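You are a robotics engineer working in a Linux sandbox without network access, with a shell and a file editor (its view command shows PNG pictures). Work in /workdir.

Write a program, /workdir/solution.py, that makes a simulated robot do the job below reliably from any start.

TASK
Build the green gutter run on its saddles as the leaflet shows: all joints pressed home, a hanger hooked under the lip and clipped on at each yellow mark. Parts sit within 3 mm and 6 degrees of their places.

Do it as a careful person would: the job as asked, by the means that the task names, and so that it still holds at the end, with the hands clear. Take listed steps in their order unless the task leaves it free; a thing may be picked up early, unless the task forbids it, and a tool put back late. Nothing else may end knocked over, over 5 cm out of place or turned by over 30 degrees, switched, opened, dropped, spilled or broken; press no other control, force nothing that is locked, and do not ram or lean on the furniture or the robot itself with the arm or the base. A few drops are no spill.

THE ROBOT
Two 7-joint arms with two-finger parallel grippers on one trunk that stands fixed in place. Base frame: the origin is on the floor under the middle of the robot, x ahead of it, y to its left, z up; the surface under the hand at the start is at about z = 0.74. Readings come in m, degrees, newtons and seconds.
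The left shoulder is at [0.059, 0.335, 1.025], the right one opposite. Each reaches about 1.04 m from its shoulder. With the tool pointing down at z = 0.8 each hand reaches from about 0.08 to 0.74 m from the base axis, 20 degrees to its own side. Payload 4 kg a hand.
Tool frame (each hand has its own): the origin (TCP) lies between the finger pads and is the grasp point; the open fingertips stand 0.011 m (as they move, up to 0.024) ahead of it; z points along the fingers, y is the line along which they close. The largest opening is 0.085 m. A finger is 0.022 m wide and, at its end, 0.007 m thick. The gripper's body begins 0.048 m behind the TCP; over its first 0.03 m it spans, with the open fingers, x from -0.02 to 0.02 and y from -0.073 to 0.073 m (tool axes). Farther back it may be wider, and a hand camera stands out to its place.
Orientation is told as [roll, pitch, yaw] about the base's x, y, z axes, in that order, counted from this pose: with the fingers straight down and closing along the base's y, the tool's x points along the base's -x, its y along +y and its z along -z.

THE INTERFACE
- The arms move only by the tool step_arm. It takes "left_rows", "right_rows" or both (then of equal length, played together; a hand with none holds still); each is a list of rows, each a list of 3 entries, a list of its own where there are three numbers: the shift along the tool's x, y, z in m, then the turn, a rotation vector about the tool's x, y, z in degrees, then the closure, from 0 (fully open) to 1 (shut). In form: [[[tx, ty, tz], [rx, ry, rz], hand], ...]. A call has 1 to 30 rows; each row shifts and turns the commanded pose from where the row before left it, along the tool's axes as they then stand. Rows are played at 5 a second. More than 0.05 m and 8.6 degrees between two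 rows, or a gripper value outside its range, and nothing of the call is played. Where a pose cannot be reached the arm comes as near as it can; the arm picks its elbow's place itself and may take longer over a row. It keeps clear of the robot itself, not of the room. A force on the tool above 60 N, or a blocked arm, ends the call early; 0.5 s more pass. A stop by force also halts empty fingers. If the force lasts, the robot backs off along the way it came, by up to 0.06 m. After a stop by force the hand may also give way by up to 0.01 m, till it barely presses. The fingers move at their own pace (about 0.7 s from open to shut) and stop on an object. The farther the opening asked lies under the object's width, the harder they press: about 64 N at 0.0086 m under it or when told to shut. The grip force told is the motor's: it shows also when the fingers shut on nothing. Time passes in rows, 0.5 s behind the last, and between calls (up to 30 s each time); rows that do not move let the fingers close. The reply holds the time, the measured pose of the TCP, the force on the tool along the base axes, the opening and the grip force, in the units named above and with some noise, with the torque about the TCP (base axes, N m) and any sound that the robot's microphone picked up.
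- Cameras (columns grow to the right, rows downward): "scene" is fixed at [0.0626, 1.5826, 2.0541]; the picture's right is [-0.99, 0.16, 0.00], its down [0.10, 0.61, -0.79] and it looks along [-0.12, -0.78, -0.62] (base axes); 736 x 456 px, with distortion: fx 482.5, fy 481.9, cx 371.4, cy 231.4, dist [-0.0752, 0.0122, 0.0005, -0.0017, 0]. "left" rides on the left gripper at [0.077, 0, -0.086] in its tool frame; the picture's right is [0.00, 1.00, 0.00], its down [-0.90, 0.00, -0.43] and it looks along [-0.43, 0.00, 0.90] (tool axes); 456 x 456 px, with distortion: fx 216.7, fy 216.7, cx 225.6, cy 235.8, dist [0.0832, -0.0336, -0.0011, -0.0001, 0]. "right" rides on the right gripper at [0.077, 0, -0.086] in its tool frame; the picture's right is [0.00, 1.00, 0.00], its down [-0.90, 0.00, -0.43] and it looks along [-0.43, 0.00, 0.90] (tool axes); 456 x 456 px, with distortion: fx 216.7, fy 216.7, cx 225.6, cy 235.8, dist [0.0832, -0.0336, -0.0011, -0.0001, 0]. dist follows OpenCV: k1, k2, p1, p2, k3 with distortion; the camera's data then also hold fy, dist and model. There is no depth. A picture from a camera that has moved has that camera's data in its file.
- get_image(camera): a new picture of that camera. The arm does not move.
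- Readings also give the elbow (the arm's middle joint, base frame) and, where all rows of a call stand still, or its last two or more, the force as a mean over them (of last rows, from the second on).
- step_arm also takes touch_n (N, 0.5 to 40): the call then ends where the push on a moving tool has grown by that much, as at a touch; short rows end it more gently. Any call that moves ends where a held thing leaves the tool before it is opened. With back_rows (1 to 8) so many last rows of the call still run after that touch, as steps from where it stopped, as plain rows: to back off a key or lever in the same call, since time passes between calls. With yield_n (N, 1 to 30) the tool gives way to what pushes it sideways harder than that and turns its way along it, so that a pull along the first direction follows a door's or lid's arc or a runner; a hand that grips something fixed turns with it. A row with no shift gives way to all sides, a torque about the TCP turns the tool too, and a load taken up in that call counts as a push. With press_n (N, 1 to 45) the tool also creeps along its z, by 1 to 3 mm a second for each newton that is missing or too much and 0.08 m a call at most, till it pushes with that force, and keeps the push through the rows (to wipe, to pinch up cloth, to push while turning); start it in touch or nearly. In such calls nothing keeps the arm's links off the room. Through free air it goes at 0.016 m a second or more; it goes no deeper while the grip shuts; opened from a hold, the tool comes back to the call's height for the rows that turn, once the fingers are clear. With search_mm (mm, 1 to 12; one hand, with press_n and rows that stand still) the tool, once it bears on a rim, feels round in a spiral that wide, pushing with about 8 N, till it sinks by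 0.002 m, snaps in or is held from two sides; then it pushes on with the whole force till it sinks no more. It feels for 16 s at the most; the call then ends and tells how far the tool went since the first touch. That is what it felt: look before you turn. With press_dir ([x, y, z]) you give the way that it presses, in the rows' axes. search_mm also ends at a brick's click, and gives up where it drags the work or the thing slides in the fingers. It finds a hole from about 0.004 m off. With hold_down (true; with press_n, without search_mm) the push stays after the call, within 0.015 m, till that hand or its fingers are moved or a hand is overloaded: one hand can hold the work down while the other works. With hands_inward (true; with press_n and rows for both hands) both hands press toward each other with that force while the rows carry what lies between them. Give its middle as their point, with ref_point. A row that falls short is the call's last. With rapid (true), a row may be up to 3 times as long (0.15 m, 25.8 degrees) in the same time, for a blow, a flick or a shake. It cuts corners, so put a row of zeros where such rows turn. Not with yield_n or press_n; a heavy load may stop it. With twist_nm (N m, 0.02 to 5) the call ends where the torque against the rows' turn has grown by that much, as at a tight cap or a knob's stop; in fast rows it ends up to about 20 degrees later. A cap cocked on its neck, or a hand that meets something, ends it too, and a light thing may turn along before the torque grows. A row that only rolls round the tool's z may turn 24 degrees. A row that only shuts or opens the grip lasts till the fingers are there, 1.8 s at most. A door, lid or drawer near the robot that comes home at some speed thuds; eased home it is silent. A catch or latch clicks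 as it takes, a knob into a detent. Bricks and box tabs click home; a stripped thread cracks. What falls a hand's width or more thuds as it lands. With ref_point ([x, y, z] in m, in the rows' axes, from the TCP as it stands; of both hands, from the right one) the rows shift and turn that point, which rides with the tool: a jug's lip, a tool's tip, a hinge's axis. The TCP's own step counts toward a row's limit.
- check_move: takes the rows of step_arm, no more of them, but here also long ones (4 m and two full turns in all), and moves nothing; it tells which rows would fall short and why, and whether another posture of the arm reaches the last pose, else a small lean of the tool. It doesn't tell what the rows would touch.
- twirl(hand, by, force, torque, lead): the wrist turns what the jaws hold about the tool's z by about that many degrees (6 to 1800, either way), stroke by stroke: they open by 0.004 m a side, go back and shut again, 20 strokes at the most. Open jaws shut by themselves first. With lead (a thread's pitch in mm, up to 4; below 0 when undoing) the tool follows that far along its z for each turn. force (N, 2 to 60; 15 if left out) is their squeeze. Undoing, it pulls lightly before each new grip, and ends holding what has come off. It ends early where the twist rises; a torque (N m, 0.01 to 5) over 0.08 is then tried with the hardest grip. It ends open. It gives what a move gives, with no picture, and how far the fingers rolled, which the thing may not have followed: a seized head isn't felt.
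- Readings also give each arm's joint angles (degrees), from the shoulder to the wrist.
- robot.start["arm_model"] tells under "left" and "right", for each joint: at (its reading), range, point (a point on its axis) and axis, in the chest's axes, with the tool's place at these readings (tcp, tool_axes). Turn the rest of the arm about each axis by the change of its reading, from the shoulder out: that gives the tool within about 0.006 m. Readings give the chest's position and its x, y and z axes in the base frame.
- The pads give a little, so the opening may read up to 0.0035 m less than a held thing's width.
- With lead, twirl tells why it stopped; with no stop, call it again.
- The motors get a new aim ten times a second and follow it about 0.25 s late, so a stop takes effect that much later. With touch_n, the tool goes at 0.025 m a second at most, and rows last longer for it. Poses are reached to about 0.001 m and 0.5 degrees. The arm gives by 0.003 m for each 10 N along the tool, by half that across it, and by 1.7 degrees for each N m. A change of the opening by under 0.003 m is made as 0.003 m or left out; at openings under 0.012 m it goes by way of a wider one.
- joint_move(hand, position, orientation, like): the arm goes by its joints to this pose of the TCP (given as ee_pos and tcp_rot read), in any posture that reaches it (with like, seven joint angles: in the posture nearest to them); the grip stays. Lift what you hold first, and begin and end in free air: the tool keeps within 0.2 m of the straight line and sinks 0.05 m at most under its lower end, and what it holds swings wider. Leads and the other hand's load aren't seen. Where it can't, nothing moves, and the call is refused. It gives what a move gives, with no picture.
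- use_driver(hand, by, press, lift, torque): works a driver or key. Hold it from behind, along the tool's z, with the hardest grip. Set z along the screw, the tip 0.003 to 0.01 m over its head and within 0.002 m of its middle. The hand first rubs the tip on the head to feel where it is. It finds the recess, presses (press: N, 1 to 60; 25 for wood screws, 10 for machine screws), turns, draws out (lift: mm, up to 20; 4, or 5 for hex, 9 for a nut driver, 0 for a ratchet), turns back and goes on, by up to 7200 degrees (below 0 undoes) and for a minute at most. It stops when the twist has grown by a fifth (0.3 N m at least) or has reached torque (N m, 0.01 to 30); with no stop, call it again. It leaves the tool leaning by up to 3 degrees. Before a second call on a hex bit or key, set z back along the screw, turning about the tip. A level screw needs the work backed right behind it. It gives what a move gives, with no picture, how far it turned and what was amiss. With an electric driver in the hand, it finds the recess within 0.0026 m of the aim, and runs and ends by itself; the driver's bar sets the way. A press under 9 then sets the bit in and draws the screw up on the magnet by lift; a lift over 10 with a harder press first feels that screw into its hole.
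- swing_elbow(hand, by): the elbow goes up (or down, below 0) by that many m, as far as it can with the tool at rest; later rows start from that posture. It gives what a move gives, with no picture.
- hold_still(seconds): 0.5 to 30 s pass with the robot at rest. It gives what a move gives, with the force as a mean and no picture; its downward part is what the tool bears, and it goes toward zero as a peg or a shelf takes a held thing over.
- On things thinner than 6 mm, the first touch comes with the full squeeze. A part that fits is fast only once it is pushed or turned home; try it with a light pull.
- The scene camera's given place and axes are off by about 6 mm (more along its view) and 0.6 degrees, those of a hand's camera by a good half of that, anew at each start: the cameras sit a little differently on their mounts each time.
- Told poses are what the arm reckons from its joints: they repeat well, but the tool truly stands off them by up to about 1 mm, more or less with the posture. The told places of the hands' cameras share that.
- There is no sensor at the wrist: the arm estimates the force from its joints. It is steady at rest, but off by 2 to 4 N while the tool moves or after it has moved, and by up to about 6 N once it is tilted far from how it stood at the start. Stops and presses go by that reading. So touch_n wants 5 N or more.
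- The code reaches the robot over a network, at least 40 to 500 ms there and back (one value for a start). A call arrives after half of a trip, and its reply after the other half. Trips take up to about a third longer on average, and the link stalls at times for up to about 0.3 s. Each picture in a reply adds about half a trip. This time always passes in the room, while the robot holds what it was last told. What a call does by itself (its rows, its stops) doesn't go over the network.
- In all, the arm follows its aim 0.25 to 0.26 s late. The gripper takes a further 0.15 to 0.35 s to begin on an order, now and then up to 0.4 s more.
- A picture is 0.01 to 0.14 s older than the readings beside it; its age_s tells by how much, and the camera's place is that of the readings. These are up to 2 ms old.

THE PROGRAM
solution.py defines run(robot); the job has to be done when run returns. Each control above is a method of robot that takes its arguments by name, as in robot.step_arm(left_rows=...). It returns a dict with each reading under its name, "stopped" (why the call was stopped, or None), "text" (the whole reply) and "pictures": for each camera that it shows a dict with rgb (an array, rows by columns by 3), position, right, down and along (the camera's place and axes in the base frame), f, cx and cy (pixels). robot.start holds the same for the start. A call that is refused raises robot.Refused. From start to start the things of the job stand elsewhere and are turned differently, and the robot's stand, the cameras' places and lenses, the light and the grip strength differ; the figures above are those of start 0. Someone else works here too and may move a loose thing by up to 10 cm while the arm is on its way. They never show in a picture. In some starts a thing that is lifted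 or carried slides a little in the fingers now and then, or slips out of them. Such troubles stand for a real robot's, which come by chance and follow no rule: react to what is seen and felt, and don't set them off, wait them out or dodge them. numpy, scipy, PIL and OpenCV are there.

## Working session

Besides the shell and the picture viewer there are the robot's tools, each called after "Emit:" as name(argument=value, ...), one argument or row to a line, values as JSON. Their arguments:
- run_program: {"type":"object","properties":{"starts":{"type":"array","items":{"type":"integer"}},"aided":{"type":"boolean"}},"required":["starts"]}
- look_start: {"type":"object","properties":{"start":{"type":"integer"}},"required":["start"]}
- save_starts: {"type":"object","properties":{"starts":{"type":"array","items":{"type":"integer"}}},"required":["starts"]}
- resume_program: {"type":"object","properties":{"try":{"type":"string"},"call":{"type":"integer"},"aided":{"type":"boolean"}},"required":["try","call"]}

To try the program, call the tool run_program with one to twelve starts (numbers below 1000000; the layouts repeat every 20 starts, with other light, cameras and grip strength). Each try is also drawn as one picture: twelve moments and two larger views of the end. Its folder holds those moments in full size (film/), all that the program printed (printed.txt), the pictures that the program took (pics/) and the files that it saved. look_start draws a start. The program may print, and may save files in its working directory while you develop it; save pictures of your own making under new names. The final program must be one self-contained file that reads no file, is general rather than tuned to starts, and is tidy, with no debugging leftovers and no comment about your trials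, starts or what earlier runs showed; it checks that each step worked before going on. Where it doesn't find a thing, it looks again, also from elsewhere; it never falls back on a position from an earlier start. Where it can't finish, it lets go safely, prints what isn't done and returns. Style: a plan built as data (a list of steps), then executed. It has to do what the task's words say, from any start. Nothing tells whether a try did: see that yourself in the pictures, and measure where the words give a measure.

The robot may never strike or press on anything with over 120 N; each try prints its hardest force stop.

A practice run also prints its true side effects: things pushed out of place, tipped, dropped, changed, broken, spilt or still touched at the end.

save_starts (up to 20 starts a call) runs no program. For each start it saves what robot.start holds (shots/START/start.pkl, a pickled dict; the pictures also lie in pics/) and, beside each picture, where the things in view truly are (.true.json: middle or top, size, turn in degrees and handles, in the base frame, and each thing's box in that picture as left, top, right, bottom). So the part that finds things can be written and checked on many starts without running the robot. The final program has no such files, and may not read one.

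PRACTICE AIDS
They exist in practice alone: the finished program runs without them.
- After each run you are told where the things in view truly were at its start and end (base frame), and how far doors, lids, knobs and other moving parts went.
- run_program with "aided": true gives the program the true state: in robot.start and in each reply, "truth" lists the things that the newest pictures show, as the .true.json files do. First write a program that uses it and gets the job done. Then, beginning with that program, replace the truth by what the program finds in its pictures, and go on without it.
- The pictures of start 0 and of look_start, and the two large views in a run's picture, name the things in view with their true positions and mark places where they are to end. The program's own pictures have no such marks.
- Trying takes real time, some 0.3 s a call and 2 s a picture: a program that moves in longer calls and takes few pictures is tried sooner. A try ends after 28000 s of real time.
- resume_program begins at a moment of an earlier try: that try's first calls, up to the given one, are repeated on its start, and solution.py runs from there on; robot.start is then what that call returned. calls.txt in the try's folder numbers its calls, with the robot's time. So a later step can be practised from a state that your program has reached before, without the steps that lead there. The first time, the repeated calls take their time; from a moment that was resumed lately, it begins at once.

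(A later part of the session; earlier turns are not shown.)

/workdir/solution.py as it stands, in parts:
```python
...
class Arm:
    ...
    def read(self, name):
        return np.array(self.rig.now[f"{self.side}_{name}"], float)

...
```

Emit:
run_program(
  starts=[536,537,538,539,540],
  aided=false,
)

```text
start 536: the program ran to its end; ended at 1010 s after 504 calls; force stops 0; side effects: none; picture: runs/129_start536/film.png
truly, at the start (base frame, m): long green gutter middle [0.57, 0.1, 0.833], turned -90.0 degrees; hidden hanger middle [0.407, 0.09, 0.773], turned -90.0 degrees; hidden hanger middle [0.407, 0.015, 0.773], turned -90.0 degrees; hidden hanger middle [0.407, -0.06, 0.773], turned -90.0 degrees; wire leaf strainer middle [0.324, 0.147, 0.789], turned 84.0 degrees; green slip joiner middle [0.407, -0.156, 0.799], turned 0.0 degrees; short green gutter middle [0.407, -0.33, 0.797], turned 0.0 degrees; green left-hand end cap middle [0.572, 0.368, 0.8], turned -180.0 degrees; green right-hand end cap middle [0.572, -0.365, 0.8], turned 0.0 degrees; drop outlet middle [0.4, 0.252, 0.768], turned -109.0 degrees; gutter kit board middle [0.5, 0.0, 0.768], turned -90.0 degrees
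truly, at the end (base frame, m): long green gutter middle [0.571, 0.101, 0.833], turned -90.0 degrees; hidden hanger middle [0.573, 0.216, 0.871], turned -90.0 degrees; hidden hanger middle [0.573, 0.024, 0.871], turned -90.0 degrees; hidden hanger middle [0.574, -0.163, 0.87], turned -90.0 degrees; wire leaf strainer middle [0.592, 0.122, 0.81], turned 80.0 degrees; green slip joiner middle [0.571, -0.06, 0.831], turned 0.0 degrees; short green gutter middle [0.571, -0.156, 0.833], turned 0.0 degrees; green left-hand end cap middle [0.57, 0.256, 0.831], turned -180.0 degrees; green right-hand end cap middle [0.571, -0.247, 0.831], turned 0.0 degrees; drop outlet middle [0.592, 0.121, 0.777], turned -111.0 degrees; clip middle [0.637, 0.216, 0.872], turned to -3.9 degrees (shut -6.0, open 25.0); clip middle [0.638, -0.163, 0.871], turned to -1.5 degrees (shut -6.0, open 25.0); clip middle [0.637, 0.025, 0.872], turned to -3.9 degrees (shut -6.0, open 25.0); gutter kit board middle [0.5, 0.0, 0.768], turned -90.0 degrees; orange crew t-shirt middle [0.833, -0.302, 0.784], its own corners (two of the hem, then the upper outer ends) [[0.927, -0.294, 0.743], [0.823, -0.321, 0.742], [0.914, -0.173, 0.752], [0.902, -0.362, 0.741]], the middle of its top edge [0.723, -0.27, 0.744], 12% lying open; gutter leaflet middle [0.927, 0.15, 0.873], turned -86.0 degrees
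truly, parts that move: clip turns from -6 (shut) to 25 (open) degrees: -6 at the start, -6 to -6 on the way, -6 at the end; clip turns from -6 (shut) to 25 (open) degrees: -6 at the start, -6 to -6 on the way, -6 at the end; clip turns from -6 (shut) to 25 (open) degrees: -6 at the start, -6 to -6 on the way, -6 at the end; clip turns from -6 (shut) to 25 (open) degrees: -6 at the start, -6 to 2.7 on the way, -1.5 at the end; clip turns from -6 (shut) to 25 (open) degrees: -6 at the start, -6 to -6 on the way, -6 at the end; clip turns from -6 (shut) to 25 (open) degrees: -6 at the start, -6 to -6 on the way, -6 at the end; clip turns from -6 (shut) to 25 (open) degrees: -6 at the start, -6 to -6 on the way, -6 at the end; clip turns from -6 (shut) to 25 (open) degrees: -6 at the start, -6 to -6 on the way, -6 at the end
press the joiner onto the long gutter: a joint has come apart
the gutter run is built

start 537: the program ran to its end; ended at 725 s after 424 calls; force stops 0; side effects: none; picture: runs/129_start537/film.png
truly, at the start (base frame, m): long green gutter middle [0.57, 0.1, 0.833], turned -90.0 degrees; hidden hanger middle [0.407, 0.09, 0.773], turned -90.0 degrees; hidden hanger middle [0.407, 0.015, 0.773], turned -90.0 degrees; hidden hanger middle [0.388, -0.048, 0.773], turned -90.0 degrees; wire leaf strainer middle [0.567, 0.426, 0.789], turned 63.0 degrees; green slip joiner middle [0.407, -0.156, 0.799], turned 0.0 degrees; short green gutter middle [0.407, -0.33, 0.797], turned 0.0 degrees; green left-hand end cap middle [0.572, 0.368, 0.8], turned -180.0 degrees; green right-hand end cap middle [0.572, -0.365, 0.8], turned 0.0 degrees; drop outlet middle [0.45, 0.171, 0.768], turned -163.0 degrees
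truly, at the end (base frame, m): long green gutter middle [0.57, 0.1, 0.833], turned -90.0 degrees; hidden hanger middle [0.573, 0.214, 0.871], turned -90.0 degrees; hidden hanger middle [0.573, 0.025, 0.871], turned -90.0 degrees; hidden hanger middle [0.573, -0.165, 0.87], turned -90.0 degrees; wire leaf strainer middle [0.592, 0.12, 0.81], turned 135.0 degrees; green slip joiner middle [0.57, -0.061, 0.831], turned 0.0 degrees; short green gutter middle [0.57, -0.158, 0.833], turned 0.0 degrees; green left-hand end cap middle [0.57, 0.255, 0.831], turned -180.0 degrees; green right-hand end cap middle [0.57, -0.248, 0.831], turned 0.0 degrees; drop outlet middle [0.592, 0.12, 0.777], turned -163.0 degrees; clip middle [0.637, -0.165, 0.871], turned to -1.5 degrees (shut -6.0, open 25.0); clip middle [0.637, 0.025, 0.872], turned to -3.9 degrees (shut -6.0, open 25.0); gutter kit board middle [0.5, 0.0, 0.768], turned -90.0 degrees; gutter leaflet middle [0.826, 0.196, 0.873], turned -83.0 degrees; orange crew t-shirt middle [0.833, -0.302, 0.784], its own corners (two of the hem, then the upper outer ends) [[0.927, -0.294, 0.743], [0.823, -0.321, 0.742], [0.914, -0.173, 0.752], [0.902, -0.362, 0.741]], the middle of its top edge [0.723, -0.27, 0.744], 12% lying open
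truly, parts that move: clip turns from -6 (shut) to 25 (open) degrees: -6 at the start, -6 to 2.8 on the way, -3.9 at the end; clip turns from -6 (shut) to 25 (open) degrees: -6 at the start, -6 to -6 on the way, -6 at the end; clip turns from -6 (shut) to 25 (open) degrees: -6 at the start, -6 to -6 on the way, -6 at the end; clip turns from -6 (shut) to 25 (open) degrees: -6 at the start, -6 to -6 on the way, -6 at the end; clip turns from -6 (shut) to 25 (open) degrees: -6 at the start, -6 to -6 on the way, -6 at the end; clip turns from -6 (shut) to 25 (open) degrees: -6 at the start, -6 to -6 on the way, -6 at the end; clip turns from -6 (shut) to 25 (open) degrees: -1.2 at the start, -1.2 to -1.2 on the way, -1.2 at the end; clip turns from -6 (shut) to 25 (open) degrees: -3.8 at the start, -3.9 to -3.8 on the way, -3.9 at the end
the gutter run is built

start 538: the program ran to its end; ended at 880 s after 502 calls; force stops 0; side effects: none; picture: runs/129_start538/film.png
truly, at the start (base frame, m): long green gutter middle [0.621, 0.2, 0.833], turned -90.0 degrees; hidden hanger middle [0.457, 0.19, 0.773], turned -90.0 degrees; hidden hanger middle [0.453, 0.125, 0.773], turned -100.0 degrees; hidden hanger middle [0.432, 0.015, 0.773], turned -81.0 degrees; wire leaf strainer middle [0.46, 0.39, 0.789], turned 90.0 degrees; green slip joiner middle [0.457, -0.056, 0.799], turned 0.0 degrees; short green gutter middle [0.457, -0.23, 0.797], turned 0.0 degrees; green left-hand end cap middle [0.622, 0.467, 0.8], turned -180.0 degrees; green right-hand end cap middle [0.622, -0.265, 0.8], turned 0.0 degrees; drop outlet middle [0.473, 0.297, 0.768], turned 117.0 degrees; gutter kit board middle [0.55, 0.1, 0.768], turned -90.0 degrees
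truly, at the end (base frame, m): long green gutter middle [0.62, 0.2, 0.833], turned -90.0 degrees; hidden hanger middle [0.623, 0.125, 0.871], turned -90.0 degrees; hidden hanger middle [0.623, 0.315, 0.871], turned -90.0 degrees; hidden hanger middle [0.623, -0.065, 0.87], turned -90.0 degrees; wire leaf strainer middle [0.643, 0.221, 0.81], turned 82.0 degrees; green slip joiner middle [0.621, 0.039, 0.831], turned 0.0 degrees; short green gutter middle [0.621, -0.057, 0.833], turned 0.0 degrees; green left-hand end cap middle [0.62, 0.356, 0.831], turned -180.0 degrees; green right-hand end cap middle [0.621, -0.148, 0.831], turned 0.0 degrees; drop outlet middle [0.642, 0.22, 0.777], turned 117.0 degrees; clip middle [0.687, -0.064, 0.871], turned to -1.5 degrees (shut -6.0, open 25.0); clip middle [0.687, 0.125, 0.872], turned to -3.9 degrees (shut -6.0, open 25.0); gutter kit board middle [0.55, 0.1, 0.768], turned -90.0 degrees; orange crew t-shirt middle [0.883, -0.203, 0.784], its own corners (two of the hem, then the upper outer ends) [[0.977, -0.195, 0.743], [0.873, -0.222, 0.742], [0.964, -0.074, 0.752], [0.952, -0.262, 0.741]], the middle of its top edge [0.773, -0.171, 0.744], 12% lying open; gutter leaflet middle [0.936, 0.186, 0.873], turned -105.0 degrees
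truly, parts that move: clip turns from -6 (shut) to 25 (open) degrees: -6 at the start, -6 to 1.7 on the way, -3.9 at the end; clip turns from -6 (shut) to 25 (open) degrees: -6 at the start, -6 to -6 on the way, -6 at the end; clip turns from -6 (shut) to 25 (open) degrees: -6 at the start, -6 to -6 on the way, -6 at the end; clip turns from -6 (shut) to 25 (open) degrees: -6 at the start, -6 to -6 on the way, -6 at the end; clip turns from -6 (shut) to 25 (open) degrees: -6 at the start, -6 to -6 on the way, -6 at the end; clip turns from -6 (shut) to 25 (open) degrees: -6 at the start, -6 to -6 on the way, -6 at the end; clip turns from -6 (shut) to 25 (open) degrees: -6 at the start, -6 to -6 on the way, -6 at the end; clip turns from -6 (shut) to 25 (open) degrees: -6 at the start, -6 to -6 on the way, -6 at the end
press the joiner onto the long gutter: the joiner has slipped out of the hand
the gutter run is built

start 539: the program ran to its end; ended at 683 s after 420 calls; force stops 0; side effects: none; picture: runs/129_start539/film.png
truly, at the start (base frame, m): long green gutter middle [0.621, 0.05, 0.833], turned -90.0 degrees; hidden hanger middle [0.457, 0.04, 0.773], turned -90.0 degrees; hidden hanger middle [0.45, -0.016, 0.773], turned -108.0 degrees; hidden hanger middle [0.437, -0.122, 0.773], turned -121.0 degrees; wire leaf strainer middle [0.43, 0.32, 0.789], turned 147.0 degrees; green slip joiner middle [0.457, -0.206, 0.799], turned 0.0 degrees; short green gutter middle [0.457, -0.38, 0.797], turned 0.0 degrees; green left-hand end cap middle [0.622, 0.317, 0.8], turned -180.0 degrees; green right-hand end cap middle [0.622, -0.415, 0.8], turned 0.0 degrees; drop outlet middle [0.519, 0.155, 0.768], turned 121.0 degrees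; gutter kit board middle [0.55, -0.05, 0.768], turned -90.0 degrees
truly, at the end (base frame, m): long green gutter middle [0.621, 0.05, 0.833], turned -90.0 degrees; hidden hanger middle [0.624, -0.024, 0.871], turned -90.0 degrees; hidden hanger middle [0.623, 0.163, 0.871], turned -90.0 degrees; hidden hanger middle [0.624, -0.216, 0.87], turned -90.0 degrees; wire leaf strainer middle [0.643, 0.069, 0.81], turned 141.0 degrees; green slip joiner middle [0.621, -0.111, 0.831], turned 0.0 degrees; short green gutter middle [0.621, -0.208, 0.833], turned 0.0 degrees; green left-hand end cap middle [0.62, 0.205, 0.831], turned -180.0 degrees; green right-hand end cap middle [0.622, -0.298, 0.831], turned 0.0 degrees; drop outlet middle [0.642, 0.07, 0.777], turned 131.0 degrees; clip middle [0.687, 0.163, 0.872], turned to -3.9 degrees (shut -6.0, open 25.0); clip middle [0.688, -0.216, 0.871], turned to -1.5 degrees (shut -6.0, open 25.0); clip middle [0.687, -0.024, 0.872], turned to -3.9 degrees (shut -6.0, open 25.0); gutter kit board middle [0.55, -0.05, 0.768], turned -90.0 degrees; orange crew t-shirt middle [0.883, -0.353, 0.784], its own corners (two of the hem, then the upper outer ends) [[0.977, -0.345, 0.743], [0.873, -0.372, 0.742], [0.964, -0.224, 0.752], [0.952, -0.412, 0.741]], the middle of its top edge [0.773, -0.321, 0.744], 12% lying open; gutter leaflet middle [0.951, 0.033, 0.873], turned -79.0 degrees
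truly, parts that move: clip turns from -6 (shut) to 25 (open) degrees: -6 at the start, -6 to -0.8 on the way, -1.5 at the end; clip turns from -6 (shut) to 25 (open) degrees: -6 at the start, -6 to -6 on the way, -6 at the end; clip turns from -6 (shut) to 25 (open) degrees: -6 at the start, -6 to -6 on the way, -6 at the end; clip turns from -6 (shut) to 25 (open) degrees: -6 at the start, -6 to -6 on the way, -6 at the end; clip turns from -6 (shut) to 25 (open) degrees: -6 at the start, -6 to -6 on the way, -6 at the end; clip turns from -6 (shut) to 25 (open) degrees: -6 at the start, -6 to -6 on the way, -6 at the end; clip turns from -6 (shut) to 25 (open) degrees: -6 at the start, -6 to -6 on the way, -6 at the end; clip turns from -6 (shut) to 25 (open) degrees: -3.1 at the start, -3.2 to -3.1 on the way, -3.2 at the end
the gutter run is built

start 540: the program ran to its end; ended at 785 s after 445 calls; force stops 0; side effects: none; picture: runs/129_start540/film.png
truly, at the start (base frame, m): long green gutter middle [0.521, 0.1, 0.833], turned -90.0 degrees; hidden hanger middle [0.357, 0.09, 0.773], turned -90.0 degrees; hidden hanger middle [0.332, 0.026, 0.773], turned -90.0 degrees; hidden hanger middle [0.357, -0.06, 0.773], turned -90.0 degrees; wire leaf strainer middle [0.341, 0.386, 0.789], turned -112.0 degrees; green slip joiner middle [0.357, -0.156, 0.799], turned 0.0 degrees; short green gutter middle [0.357, -0.33, 0.797], turned 0.0 degrees; green left-hand end cap middle [0.522, 0.367, 0.8], turned -180.0 degrees; green right-hand end cap middle [0.522, -0.365, 0.8], turned 0.0 degrees; drop outlet middle [0.301, 0.18, 0.768], turned 64.0 degrees; gutter kit board middle [0.45, 0.0, 0.768], turned -90.0 degrees
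truly, at the end (base frame, m): long green gutter middle [0.52, 0.101, 0.833], turned -90.0 degrees; hidden hanger middle [0.523, 0.025, 0.871], turned -90.0 degrees; hidden hanger middle [0.523, 0.215, 0.871], turned -90.0 degrees; hidden hanger middle [0.523, -0.163, 0.87], turned -90.0 degrees; wire leaf strainer middle [0.541, 0.12, 0.81], turned -71.0 degrees; green slip joiner middle [0.52, -0.061, 0.831], turned 0.0 degrees; short green gutter middle [0.52, -0.157, 0.833], turned 0.0 degrees; green left-hand end cap middle [0.52, 0.256, 0.831], turned -180.0 degrees; green right-hand end cap middle [0.52, -0.247, 0.831], turned 0.0 degrees; drop outlet middle [0.542, 0.121, 0.777], turned 44.0 degrees; clip middle [0.587, 0.215, 0.872], turned to -3.9 degrees (shut -6.0, open 25.0); clip middle [0.587, -0.163, 0.871], turned to -1.5 degrees (shut -6.0, open 25.0); clip middle [0.587, 0.025, 0.872], turned to -3.9 degrees (shut -6.0, open 25.0); gutter kit board middle [0.45, 0.0, 0.768], turned -90.0 degrees; orange crew t-shirt middle [0.783, -0.303, 0.784], its own corners (two of the hem, then the upper outer ends) [[0.877, -0.295, 0.743], [0.773, -0.322, 0.742], [0.864, -0.174, 0.752], [0.852, -0.362, 0.741]], the middle of its top edge [0.673, -0.271, 0.744], 12% lying open; gutter leaflet middle [0.819, 0.167, 0.873], turned -105.0 degrees
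truly, parts that move: clip turns from -6 (shut) to 25 (open) degrees: -6 at the start, -6 to -6 on the way, -6 at the end; clip turns from -6 (shut) to 25 (open) degrees: -6 at the start, -6 to -6 on the way, -6 at the end; clip turns from -6 (shut) to 25 (open) degrees: -6 at the start, -6 to 2.4 on the way, -1.5 at the end; clip turns from -6 (shut) to 25 (open) degrees: -6 at the start, -6 to -6 on the way, -6 at the end; clip turns from -6 (shut) to 25 (open) degrees: -6 at the start, -6 to -6 on the way, -6 at the end; clip turns from -6 (shut) to 25 (open) degrees: -6 at the start, -6 to -6 on the way, -6 at the end; clip turns from -6 (shut) to 25 (open) degrees: -6 at the start, -6 to -6 on the way, -6 at the end; clip turns from -6 (shut) to 25 (open) degrees: -6 at the start, -6 to -6 on the way, -6 at the end
the gutter run is built
```

Emit:
run_program(
  starts=[541,542,543,544,545],
  aided=false,
)

```text
start 541: the program ran to its end; ended at 670 s after 412 calls; force stops 0; side effects: none; picture: runs/130_start541/film.png
truly, at the start (base frame, m): long green gutter middle [0.571, 0.2, 0.833], turned -90.0 degrees; hidden hanger middle [0.373, 0.203, 0.773], turned -107.0 degrees; hidden hanger middle [0.407, 0.115, 0.773], turned -90.0 degrees; hidden hanger middle [0.388, 0.031, 0.773], turned -112.0 degrees; wire leaf strainer middle [0.41, 0.39, 0.789], turned 90.0 degrees; green slip joiner middle [0.407, -0.056, 0.799], turned 0.0 degrees; short green gutter middle [0.407, -0.23, 0.797], turned 0.0 degrees; green left-hand end cap middle [0.572, 0.467, 0.8], turned -180.0 degrees; green right-hand end cap middle [0.572, -0.265, 0.8], turned 0.0 degrees; drop outlet middle [0.416, 0.312, 0.768], turned 71.0 degrees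; clip middle [0.434, 0.185, 0.774], turned to -6.0 degrees (shut -6.0, open 25.0); gutter kit board middle [0.5, 0.1, 0.768], turned -90.0 degrees
truly, at the end (base frame, m): long green gutter middle [0.571, 0.199, 0.833], turned -90.0 degrees; hidden hanger middle [0.574, 0.313, 0.871], turned -90.0 degrees; hidden hanger middle [0.574, 0.123, 0.871], turned -90.0 degrees; hidden hanger middle [0.573, -0.065, 0.87], turned -90.0 degrees; wire leaf strainer middle [0.593, 0.219, 0.81], turned 86.0 degrees; green slip joiner middle [0.571, 0.038, 0.831], turned 0.0 degrees; short green gutter middle [0.57, -0.058, 0.833], turned 0.0 degrees; green left-hand end cap middle [0.571, 0.354, 0.831], turned 180.0 degrees; green right-hand end cap middle [0.57, -0.149, 0.831], turned 0.0 degrees; drop outlet middle [0.592, 0.219, 0.777], turned 44.0 degrees; clip middle [0.637, 0.313, 0.872], turned to -3.9 degrees (shut -6.0, open 25.0); clip middle [0.637, -0.065, 0.87], turned to -1.5 degrees (shut -6.0, open 25.0); clip middle [0.637, 0.123, 0.872], turned to -3.9 degrees (shut -6.0, open 25.0); gutter kit board middle [0.5, 0.1, 0.768], turned -90.0 degrees; gutter leaflet middle [0.848, 0.221, 0.873], turned -78.0 degrees; orange crew t-shirt middle [0.833, -0.203, 0.784], its own corners (two of the hem, then the upper outer ends) [[0.927, -0.195, 0.743], [0.823, -0.222, 0.742], [0.914, -0.074, 0.752], [0.902, -0.262, 0.741]], the middle of its top edge [0.723, -0.171, 0.744], 12% lying open
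truly, parts that move: clip turns from -6 (shut) to 25 (open) degrees: -6 at the start, -6 to -1.4 on the way, -1.5 at the end; clip turns from -6 (shut) to 25 (open) degrees: -6 at the start, -6 to -6 on the way, -6 at the end; clip turns from -6 (shut) to 25 (open) degrees: -6 at the start, -6 to -6 on the way, -6 at the end; clip turns from -6 (shut) to 25 (open) degrees: -6 at the start, -6 to -6 on the way, -6 at the end; clip turns from -6 (shut) to 25 (open) degrees: -6 at the start, -6 to -6 on the way, -6 at the end; clip turns from -6 (shut) to 25 (open) degrees: -6 at the start, -6 to -6 on the way, -6 at the end; clip turns from -6 (shut) to 25 (open) degrees: -1.2 at the start, -1.5 to -1.2 on the way, -1.5 at the end; clip turns from -6 (shut) to 25 (open) degrees: -6 at the start, -6 to -6 on the way, -6 at the end
the gutter run is built

start 542: the program ran to its end; ended at 761 s after 427 calls; force stops 0; side effects: none; picture: runs/130_start542/film.png
truly, at the start (base frame, m): long green gutter middle [0.67, 0.05, 0.833], turned -90.0 degrees; hidden hanger middle [0.507, 0.04, 0.773], turned -90.0 degrees; hidden hanger middle [0.507, -0.035, 0.773], turned -90.0 degrees; hidden hanger middle [0.507, -0.11, 0.773], turned -90.0 degrees; wire leaf strainer middle [0.482, 0.338, 0.789], turned -93.0 degrees; green slip joiner middle [0.507, -0.206, 0.799], turned 0.0 degrees; short green gutter middle [0.507, -0.38, 0.797], turned 0.0 degrees; green left-hand end cap middle [0.672, 0.318, 0.8], turned -180.0 degrees; green right-hand end cap middle [0.672, -0.415, 0.8], turned 0.0 degrees; drop outlet middle [0.58, 0.152, 0.768], turned 6.0 degrees; gutter kit board middle [0.6, -0.05, 0.768], turned -90.0 degrees
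truly, at the end (base frame, m): long green gutter middle [0.67, 0.05, 0.833], turned -90.0 degrees; hidden hanger middle [0.673, 0.164, 0.871], turned -90.0 degrees; hidden hanger middle [0.673, -0.024, 0.871], turned -90.0 degrees; hidden hanger middle [0.673, -0.215, 0.87], turned -90.0 degrees; wire leaf strainer middle [0.691, 0.071, 0.81], turned -95.0 degrees; green slip joiner middle [0.67, -0.111, 0.831], turned 0.0 degrees; short green gutter middle [0.67, -0.207, 0.833], turned 0.0 degrees; green left-hand end cap middle [0.67, 0.206, 0.831], turned -180.0 degrees; green right-hand end cap middle [0.67, -0.297, 0.831], turned 0.0 degrees; drop outlet middle [0.692, 0.07, 0.777], turned 1.0 degrees; clip middle [0.737, 0.165, 0.872], turned to -3.9 degrees (shut -6.0, open 25.0); clip middle [0.737, -0.215, 0.871], turned to -1.5 degrees (shut -6.0, open 25.0); clip middle [0.737, -0.024, 0.872], turned to -3.9 degrees (shut -6.0, open 25.0); gutter kit board middle [0.6, -0.05, 0.768], turned -90.0 degrees; orange crew t-shirt middle [0.933, -0.352, 0.784], its own corners (two of the hem, then the upper outer ends) [[1.027, -0.344, 0.743], [0.923, -0.371, 0.742], [1.014, -0.223, 0.752], [1.002, -0.412, 0.741]], the middle of its top edge [0.823, -0.32, 0.744], 12% lying open; gutter leaflet middle [1.001, 0.057, 0.873], turned -111.0 degrees
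truly, parts that move: clip turns from -6 (shut) to 25 (open) degrees: -6 at the start, -6 to -6 on the way, -6 at the end; clip turns from -6 (shut) to 25 (open) degrees: -6 at the start, -6 to -6 on the way, -6 at the end; clip turns from -6 (shut) to 25 (open) degrees: -6 at the start, -6 to -6 on the way, -6 at the end; clip turns from -6 (shut) to 25 (open) degrees: -6 at the start, -6 to 2.5 on the way, -1.5 at the end; clip turns from -6 (shut) to 25 (open) degrees: -6 at the start, -6 to -6 on the way, -6 at the end; clip turns from -6 (shut) to 25 (open) degrees: -6 at the start, -6 to -6 on the way, -6 at the end; clip turns from -6 (shut) to 25 (open) degrees: -6 at the start, -6 to -6 on the way, -6 at the end; clip turns from -6 (shut) to 25 (open) degrees: -6 at the start, -6 to -6 on the way, -6 at the end
the gutter run is built

start 543: the program ran to its end; ended at 732 s after 424 calls; force stops 0; side effects: none; picture: runs/130_start543/film.png
truly, at the start (base frame, m): long green gutter middle [0.621, 0.05, 0.833], turned -90.0 degrees; hidden hanger middle [0.457, 0.04, 0.773], turned -90.0 degrees; hidden hanger middle [0.457, -0.035, 0.773], turned -90.0 degrees; hidden hanger middle [0.457, -0.11, 0.773], turned -90.0 degrees; wire leaf strainer middle [0.598, 0.399, 0.789], turned 30.0 degrees; green slip joiner middle [0.457, -0.206, 0.799], turned 0.0 degrees; short green gutter middle [0.457, -0.38, 0.797], turned 0.0 degrees; green left-hand end cap middle [0.622, 0.317, 0.8], turned -180.0 degrees; green right-hand end cap middle [0.622, -0.415, 0.8], turned 0.0 degrees; drop outlet middle [0.506, 0.128, 0.768], turned 105.0 degrees; gutter kit board middle [0.55, -0.05, 0.768], turned -90.0 degrees
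truly, at the end (base frame, m): long green gutter middle [0.62, 0.05, 0.833], turned -90.0 degrees; hidden hanger middle [0.623, 0.165, 0.871], turned -90.0 degrees; hidden hanger middle [0.623, -0.026, 0.871], turned -90.0 degrees; hidden hanger middle [0.623, -0.215, 0.87], turned -90.0 degrees; wire leaf strainer middle [0.641, 0.071, 0.81], turned 71.0 degrees; green slip joiner middle [0.621, -0.111, 0.831], turned 0.0 degrees; short green gutter middle [0.621, -0.207, 0.833], turned 0.0 degrees; green left-hand end cap middle [0.62, 0.205, 0.831], turned -180.0 degrees; green right-hand end cap middle [0.621, -0.298, 0.831], turned 0.0 degrees; drop outlet middle [0.642, 0.07, 0.777], turned 105.0 degrees; clip middle [0.687, 0.165, 0.872], turned to -3.9 degrees (shut -6.0, open 25.0); clip middle [0.687, -0.215, 0.871], turned to -1.5 degrees (shut -6.0, open 25.0); clip middle [0.687, -0.026, 0.872], turned to -3.9 degrees (shut -6.0, open 25.0); gutter kit board middle [0.55, -0.05, 0.768], turned -90.0 degrees; gutter leaflet middle [0.895, 0.164, 0.873], turned -97.0 degrees; orange crew t-shirt middle [0.883, -0.353, 0.784], its own corners (two of the hem, then the upper outer ends) [[0.977, -0.345, 0.743], [0.873, -0.372, 0.742], [0.964, -0.224, 0.752], [0.952, -0.412, 0.741]], the middle of its top edge [0.773, -0.321, 0.744], 12% lying open
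truly, parts that move: clip turns from -6 (shut) to 25 (open) degrees: -6 at the start, -6 to 0.7 on the way, -1.5 at the end; clip turns from -6 (shut) to 25 (open) degrees: -6 at the start, -6 to -6 on the way, -6 at the end; clip turns from -6 (shut) to 25 (open) degrees: -6 at the start, -6 to -6 on the way, -6 at the end; clip turns from -6 (shut) to 25 (open) degrees: -6 at the start, -6 to -6 on the way, -6 at the end; clip turns from -6 (shut) to 25 (open) degrees: -6 at the start, -6 to -6 on the way, -6 at the end; clip turns from -6 (shut) to 25 (open) degrees: -6 at the start, -6 to -6 on the way, -6 at the end; clip turns from -6 (shut) to 25 (open) degrees: -6 at the start, -6 to -6 on the way, -6 at the end; clip turns from -6 (shut) to 25 (open) degrees: -6 at the start, -6 to -6 on the way, -6 at the end
the gutter run is built

start 544: the program ran to its end; ended at 687 s after 425 calls; force stops 0; side effects: none; picture: runs/130_start544/film.png
truly, at the start (base frame, m): long green gutter middle [0.62, 0.1, 0.833], turned -90.0 degrees; hidden hanger middle [0.457, 0.09, 0.773], turned -90.0 degrees; hidden hanger middle [0.457, 0.015, 0.773], turned -90.0 degrees; hidden hanger middle [0.457, -0.06, 0.773], turned -90.0 degrees; wire leaf strainer middle [0.628, 0.438, 0.789], turned 115.0 degrees; green slip joiner middle [0.457, -0.156, 0.799], turned 0.0 degrees; short green gutter middle [0.457, -0.33, 0.797], turned 0.0 degrees; green left-hand end cap middle [0.622, 0.368, 0.8], turned -180.0 degrees; green right-hand end cap middle [0.622, -0.365, 0.8], turned 0.0 degrees; drop outlet middle [0.481, 0.173, 0.768], turned 11.0 degrees; gutter kit board middle [0.55, 0.0, 0.768], turned -90.0 degrees
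truly, at the end (base frame, m): long green gutter middle [0.62, 0.1, 0.833], turned -90.0 degrees; hidden hanger middle [0.623, 0.214, 0.871], turned -90.0 degrees; hidden hanger middle [0.623, 0.025, 0.871], turned -90.0 degrees; hidden hanger middle [0.623, -0.165, 0.87], turned -90.0 degrees; wire leaf strainer middle [0.642, 0.121, 0.81], turned -174.0 degrees; green slip joiner middle [0.621, -0.061, 0.831], turned 0.0 degrees; short green gutter middle [0.621, -0.157, 0.833], turned 0.0 degrees; green left-hand end cap middle [0.62, 0.255, 0.831], turned -180.0 degrees; green right-hand end cap middle [0.621, -0.248, 0.831], turned 0.0 degrees; drop outlet middle [0.642, 0.12, 0.777], turned 10.0 degrees; clip middle [0.687, 0.214, 0.872], turned to -3.9 degrees (shut -6.0, open 25.0); clip middle [0.687, -0.165, 0.87], turned to -1.5 degrees (shut -6.0, open 25.0); clip middle [0.687, 0.025, 0.872], turned to -3.9 degrees (shut -6.0, open 25.0); gutter kit board middle [0.55, 0.0, 0.768], turned -90.0 degrees; orange crew t-shirt middle [0.883, -0.302, 0.784], its own corners (two of the hem, then the upper outer ends) [[0.977, -0.294, 0.743], [0.873, -0.321, 0.742], [0.964, -0.173, 0.752], [0.952, -0.362, 0.741]], the middle of its top edge [0.773, -0.27, 0.744], 12% lying open; gutter leaflet middle [0.949, 0.145, 0.873], turned -107.0 degrees
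truly, parts that move: clip turns from -6 (shut) to 25 (open) degrees: -6 at the start, -6 to -6 on the way, -6 at the end; clip turns from -6 (shut) to 25 (open) degrees: -6 at the start, -6 to -6 on the way, -6 at the end; clip turns from -6 (shut) to 25 (open) degrees: -6 at the start, -6 to -6 on the way, -6 at the end; clip turns from -6 (shut) to 25 (open) degrees: -6 at the start, -6 to -1.4 on the way, -1.5 at the end; clip turns from -6 (shut) to 25 (open) degrees: -6 at the start, -6 to -6 on the way, -6 at the end; clip turns from -6 (shut) to 25 (open) degrees: -6 at the start, -6 to -6 on the way, -6 at the end; clip turns from -6 (shut) to 25 (open) degrees: -6 at the start, -6 to -6 on the way, -6 at the end; clip turns from -6 (shut) to 25 (open) degrees: -6 at the start, -6 to -6 on the way, -6 at the end
the gutter run is built

start 545: the program ran to its end; ended at 938 s after 486 calls; force stops 0; side effects: none; picture: runs/130_start545/film.png
truly, at the start (base frame, m): long green gutter middle [0.62, 0.15, 0.833], turned -90.0 degrees; hidden hanger middle [0.475, 0.124, 0.773], turned -95.0 degrees; hidden hanger middle [0.457, 0.065, 0.773], turned -90.0 degrees; hidden hanger middle [0.457, -0.01, 0.773], turned -90.0 degrees; wire leaf strainer middle [0.48, 0.457, 0.789], turned 102.0 degrees; green slip joiner middle [0.457, -0.106, 0.799], turned 0.0 degrees; short green gutter middle [0.457, -0.28, 0.797], turned 0.0 degrees; green left-hand end cap middle [0.622, 0.418, 0.8], turned -180.0 degrees; green right-hand end cap middle [0.622, -0.315, 0.8], turned 0.0 degrees; drop outlet middle [0.461, 0.305, 0.768], turned -46.0 degrees; gutter kit board middle [0.55, 0.05, 0.768], turned -90.0 degrees
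truly, at the end (base frame, m): long green gutter middle [0.62, 0.15, 0.833], turned -90.0 degrees; hidden hanger middle [0.623, 0.075, 0.871], turned -90.0 degrees; hidden hanger middle [0.623, 0.264, 0.871], turned -90.0 degrees; hidden hanger middle [0.623, -0.115, 0.87], turned -90.0 degrees; wire leaf strainer middle [0.643, 0.171, 0.81], turned 106.0 degrees; green slip joiner middle [0.62, -0.011, 0.831], turned 0.0 degrees; short green gutter middle [0.62, -0.107, 0.833], turned 0.0 degrees; green left-hand end cap middle [0.62, 0.305, 0.831], turned -180.0 degrees; green right-hand end cap middle [0.62, -0.198, 0.831], turned 0.0 degrees; drop outlet middle [0.642, 0.17, 0.777], turned -46.0 degrees; clip middle [0.687, 0.264, 0.872], turned to -3.9 degrees (shut -6.0, open 25.0); clip middle [0.687, -0.115, 0.871], turned to -1.5 degrees (shut -6.0, open 25.0); clip middle [0.687, 0.075, 0.872], turned to -3.9 degrees (shut -6.0, open 25.0); gutter kit board middle [0.55, 0.05, 0.768], turned -90.0 degrees; orange crew t-shirt middle [0.883, -0.252, 0.784], its own corners (two of the hem, then the upper outer ends) [[0.977, -0.244, 0.743], [0.873, -0.271, 0.742], [0.964, -0.123, 0.752], [0.952, -0.312, 0.741]], the middle of its top edge [0.773, -0.22, 0.744], 12% lying open; gutter leaflet middle [0.978, 0.191, 0.873], turned -97.0 degrees
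truly, parts that move: clip turns from -6 (shut) to 25 (open) degrees: -6 at the start, -6 to -6 on the way, -6 at the end; clip turns from -6 (shut) to 25 (open) degrees: -6 at the start, -6 to -6 on the way, -6 at the end; clip turns from -6 (shut) to 25 (open) degrees: -6 at the start, -6 to -6 on the way, -6 at the end; clip turns from -6 (shut) to 25 (open) degrees: -6 at the start, -6 to 2 on the way, -1.5 at the end; clip turns from -6 (shut) to 25 (open) degrees: -6 at the start, -6 to -6 on the way, -6 at the end; clip turns from -6 (shut) to 25 (open) degrees: -6 at the start, -6 to -6 on the way, -6 at the end; clip turns from -6 (shut) to 25 (open) degrees: -6 at the start, -6 to -6 on the way, -6 at the end; clip turns from -6 (shut) to 25 (open) degrees: -3.9 at the start, -3.9 to -2.7 on the way, -2.7 at the end
press the short gutter into the joiner: the short gutter has slipped out of the hand
the gutter run is built
```

```bash
cd /workdir; cmp solution.py runs/130_start545/solution.py && cmp solution.py runs/129_start536/solution.py && echo same; grep -nE "^(import|from) " solution.py; grep -nE "pickle|open\(|truth|DEV|imread|start[0-9]" solution.py; python3 -m pyflakes solution.py 2>/dev/null | head; for s in 129_start536 129_start538 130_start541 130_start545; do ls runs/$s/pics/*left.png | tail -2 | head -1; ls runs/$s/pics/*right.png | tail -2 | head -1; done > /tmp/l.txt; python3 - <<'E'
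from PIL import Image, ImageDraw
fs=open('/tmp/l.txt').read().split(); M=Image.new('RGB',(1600,800))
for i,f in enumerate(fs):
    im=Image.open('/workdir/'+f).convert('RGB').resize((400,400)); ImageDraw.Draw(im).text((4,4),f,fill=(255,255,0)); M.paste(im,(400*(i%4),400*(i//4)))
M.save('/tmp/m.png')
E
```

```text
same
6:from contextlib import suppress
7:from dataclasses import dataclass, replace
8:from functools import cache
9:from typing import Callable
11:import cv2
12:import numpy as np
13:from scipy.linalg import eigh
14:from scipy.ndimage import label
15:from scipy.optimize import least_squares, minimize
16:from scipy.spatial import cKDTree
17:from scipy.spatial.transform import Rotation as Rot
```

View /tmp/m.png

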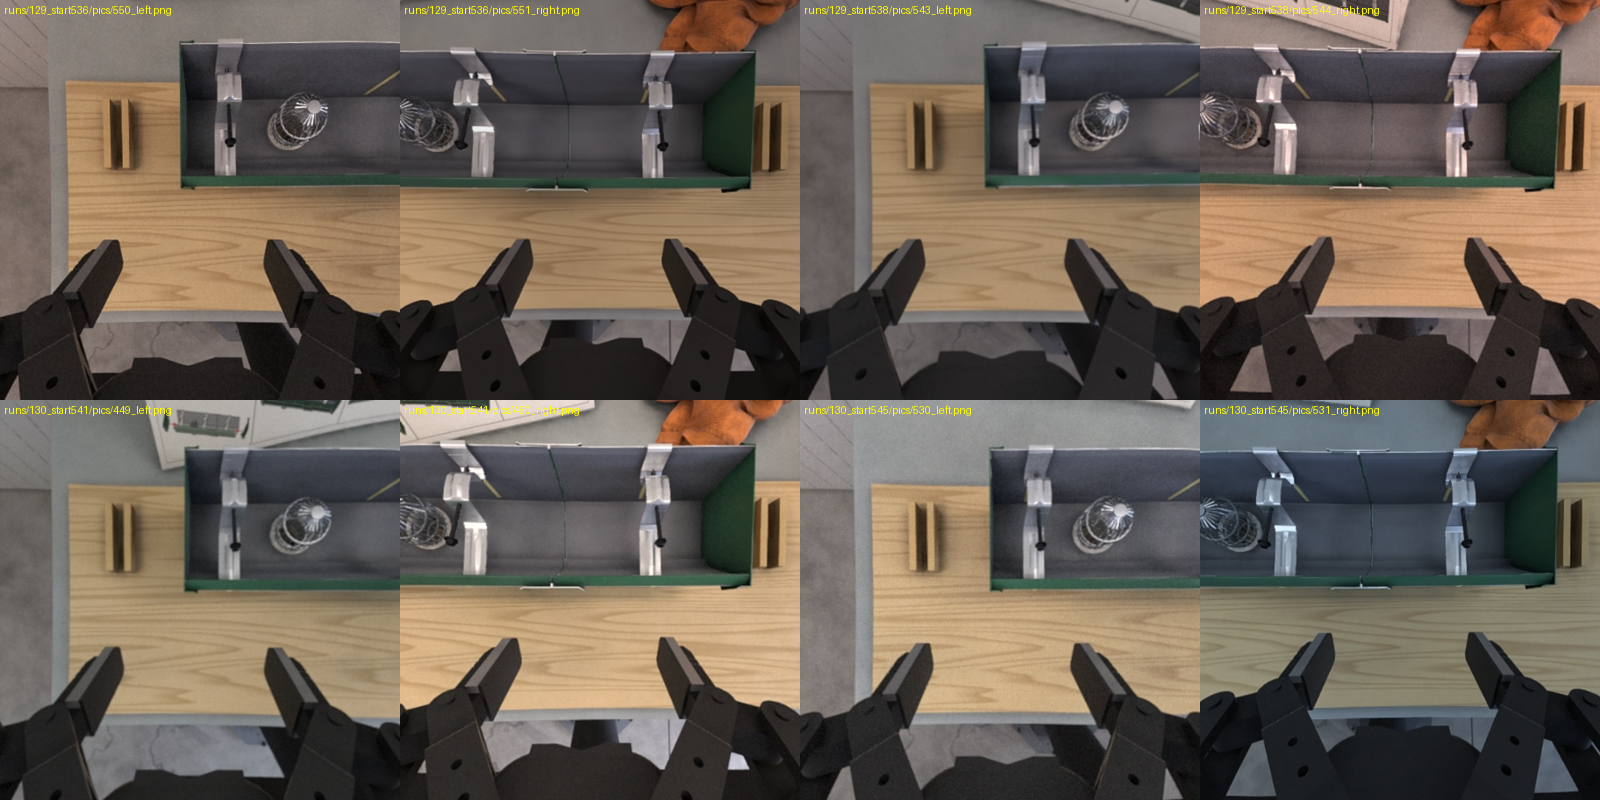

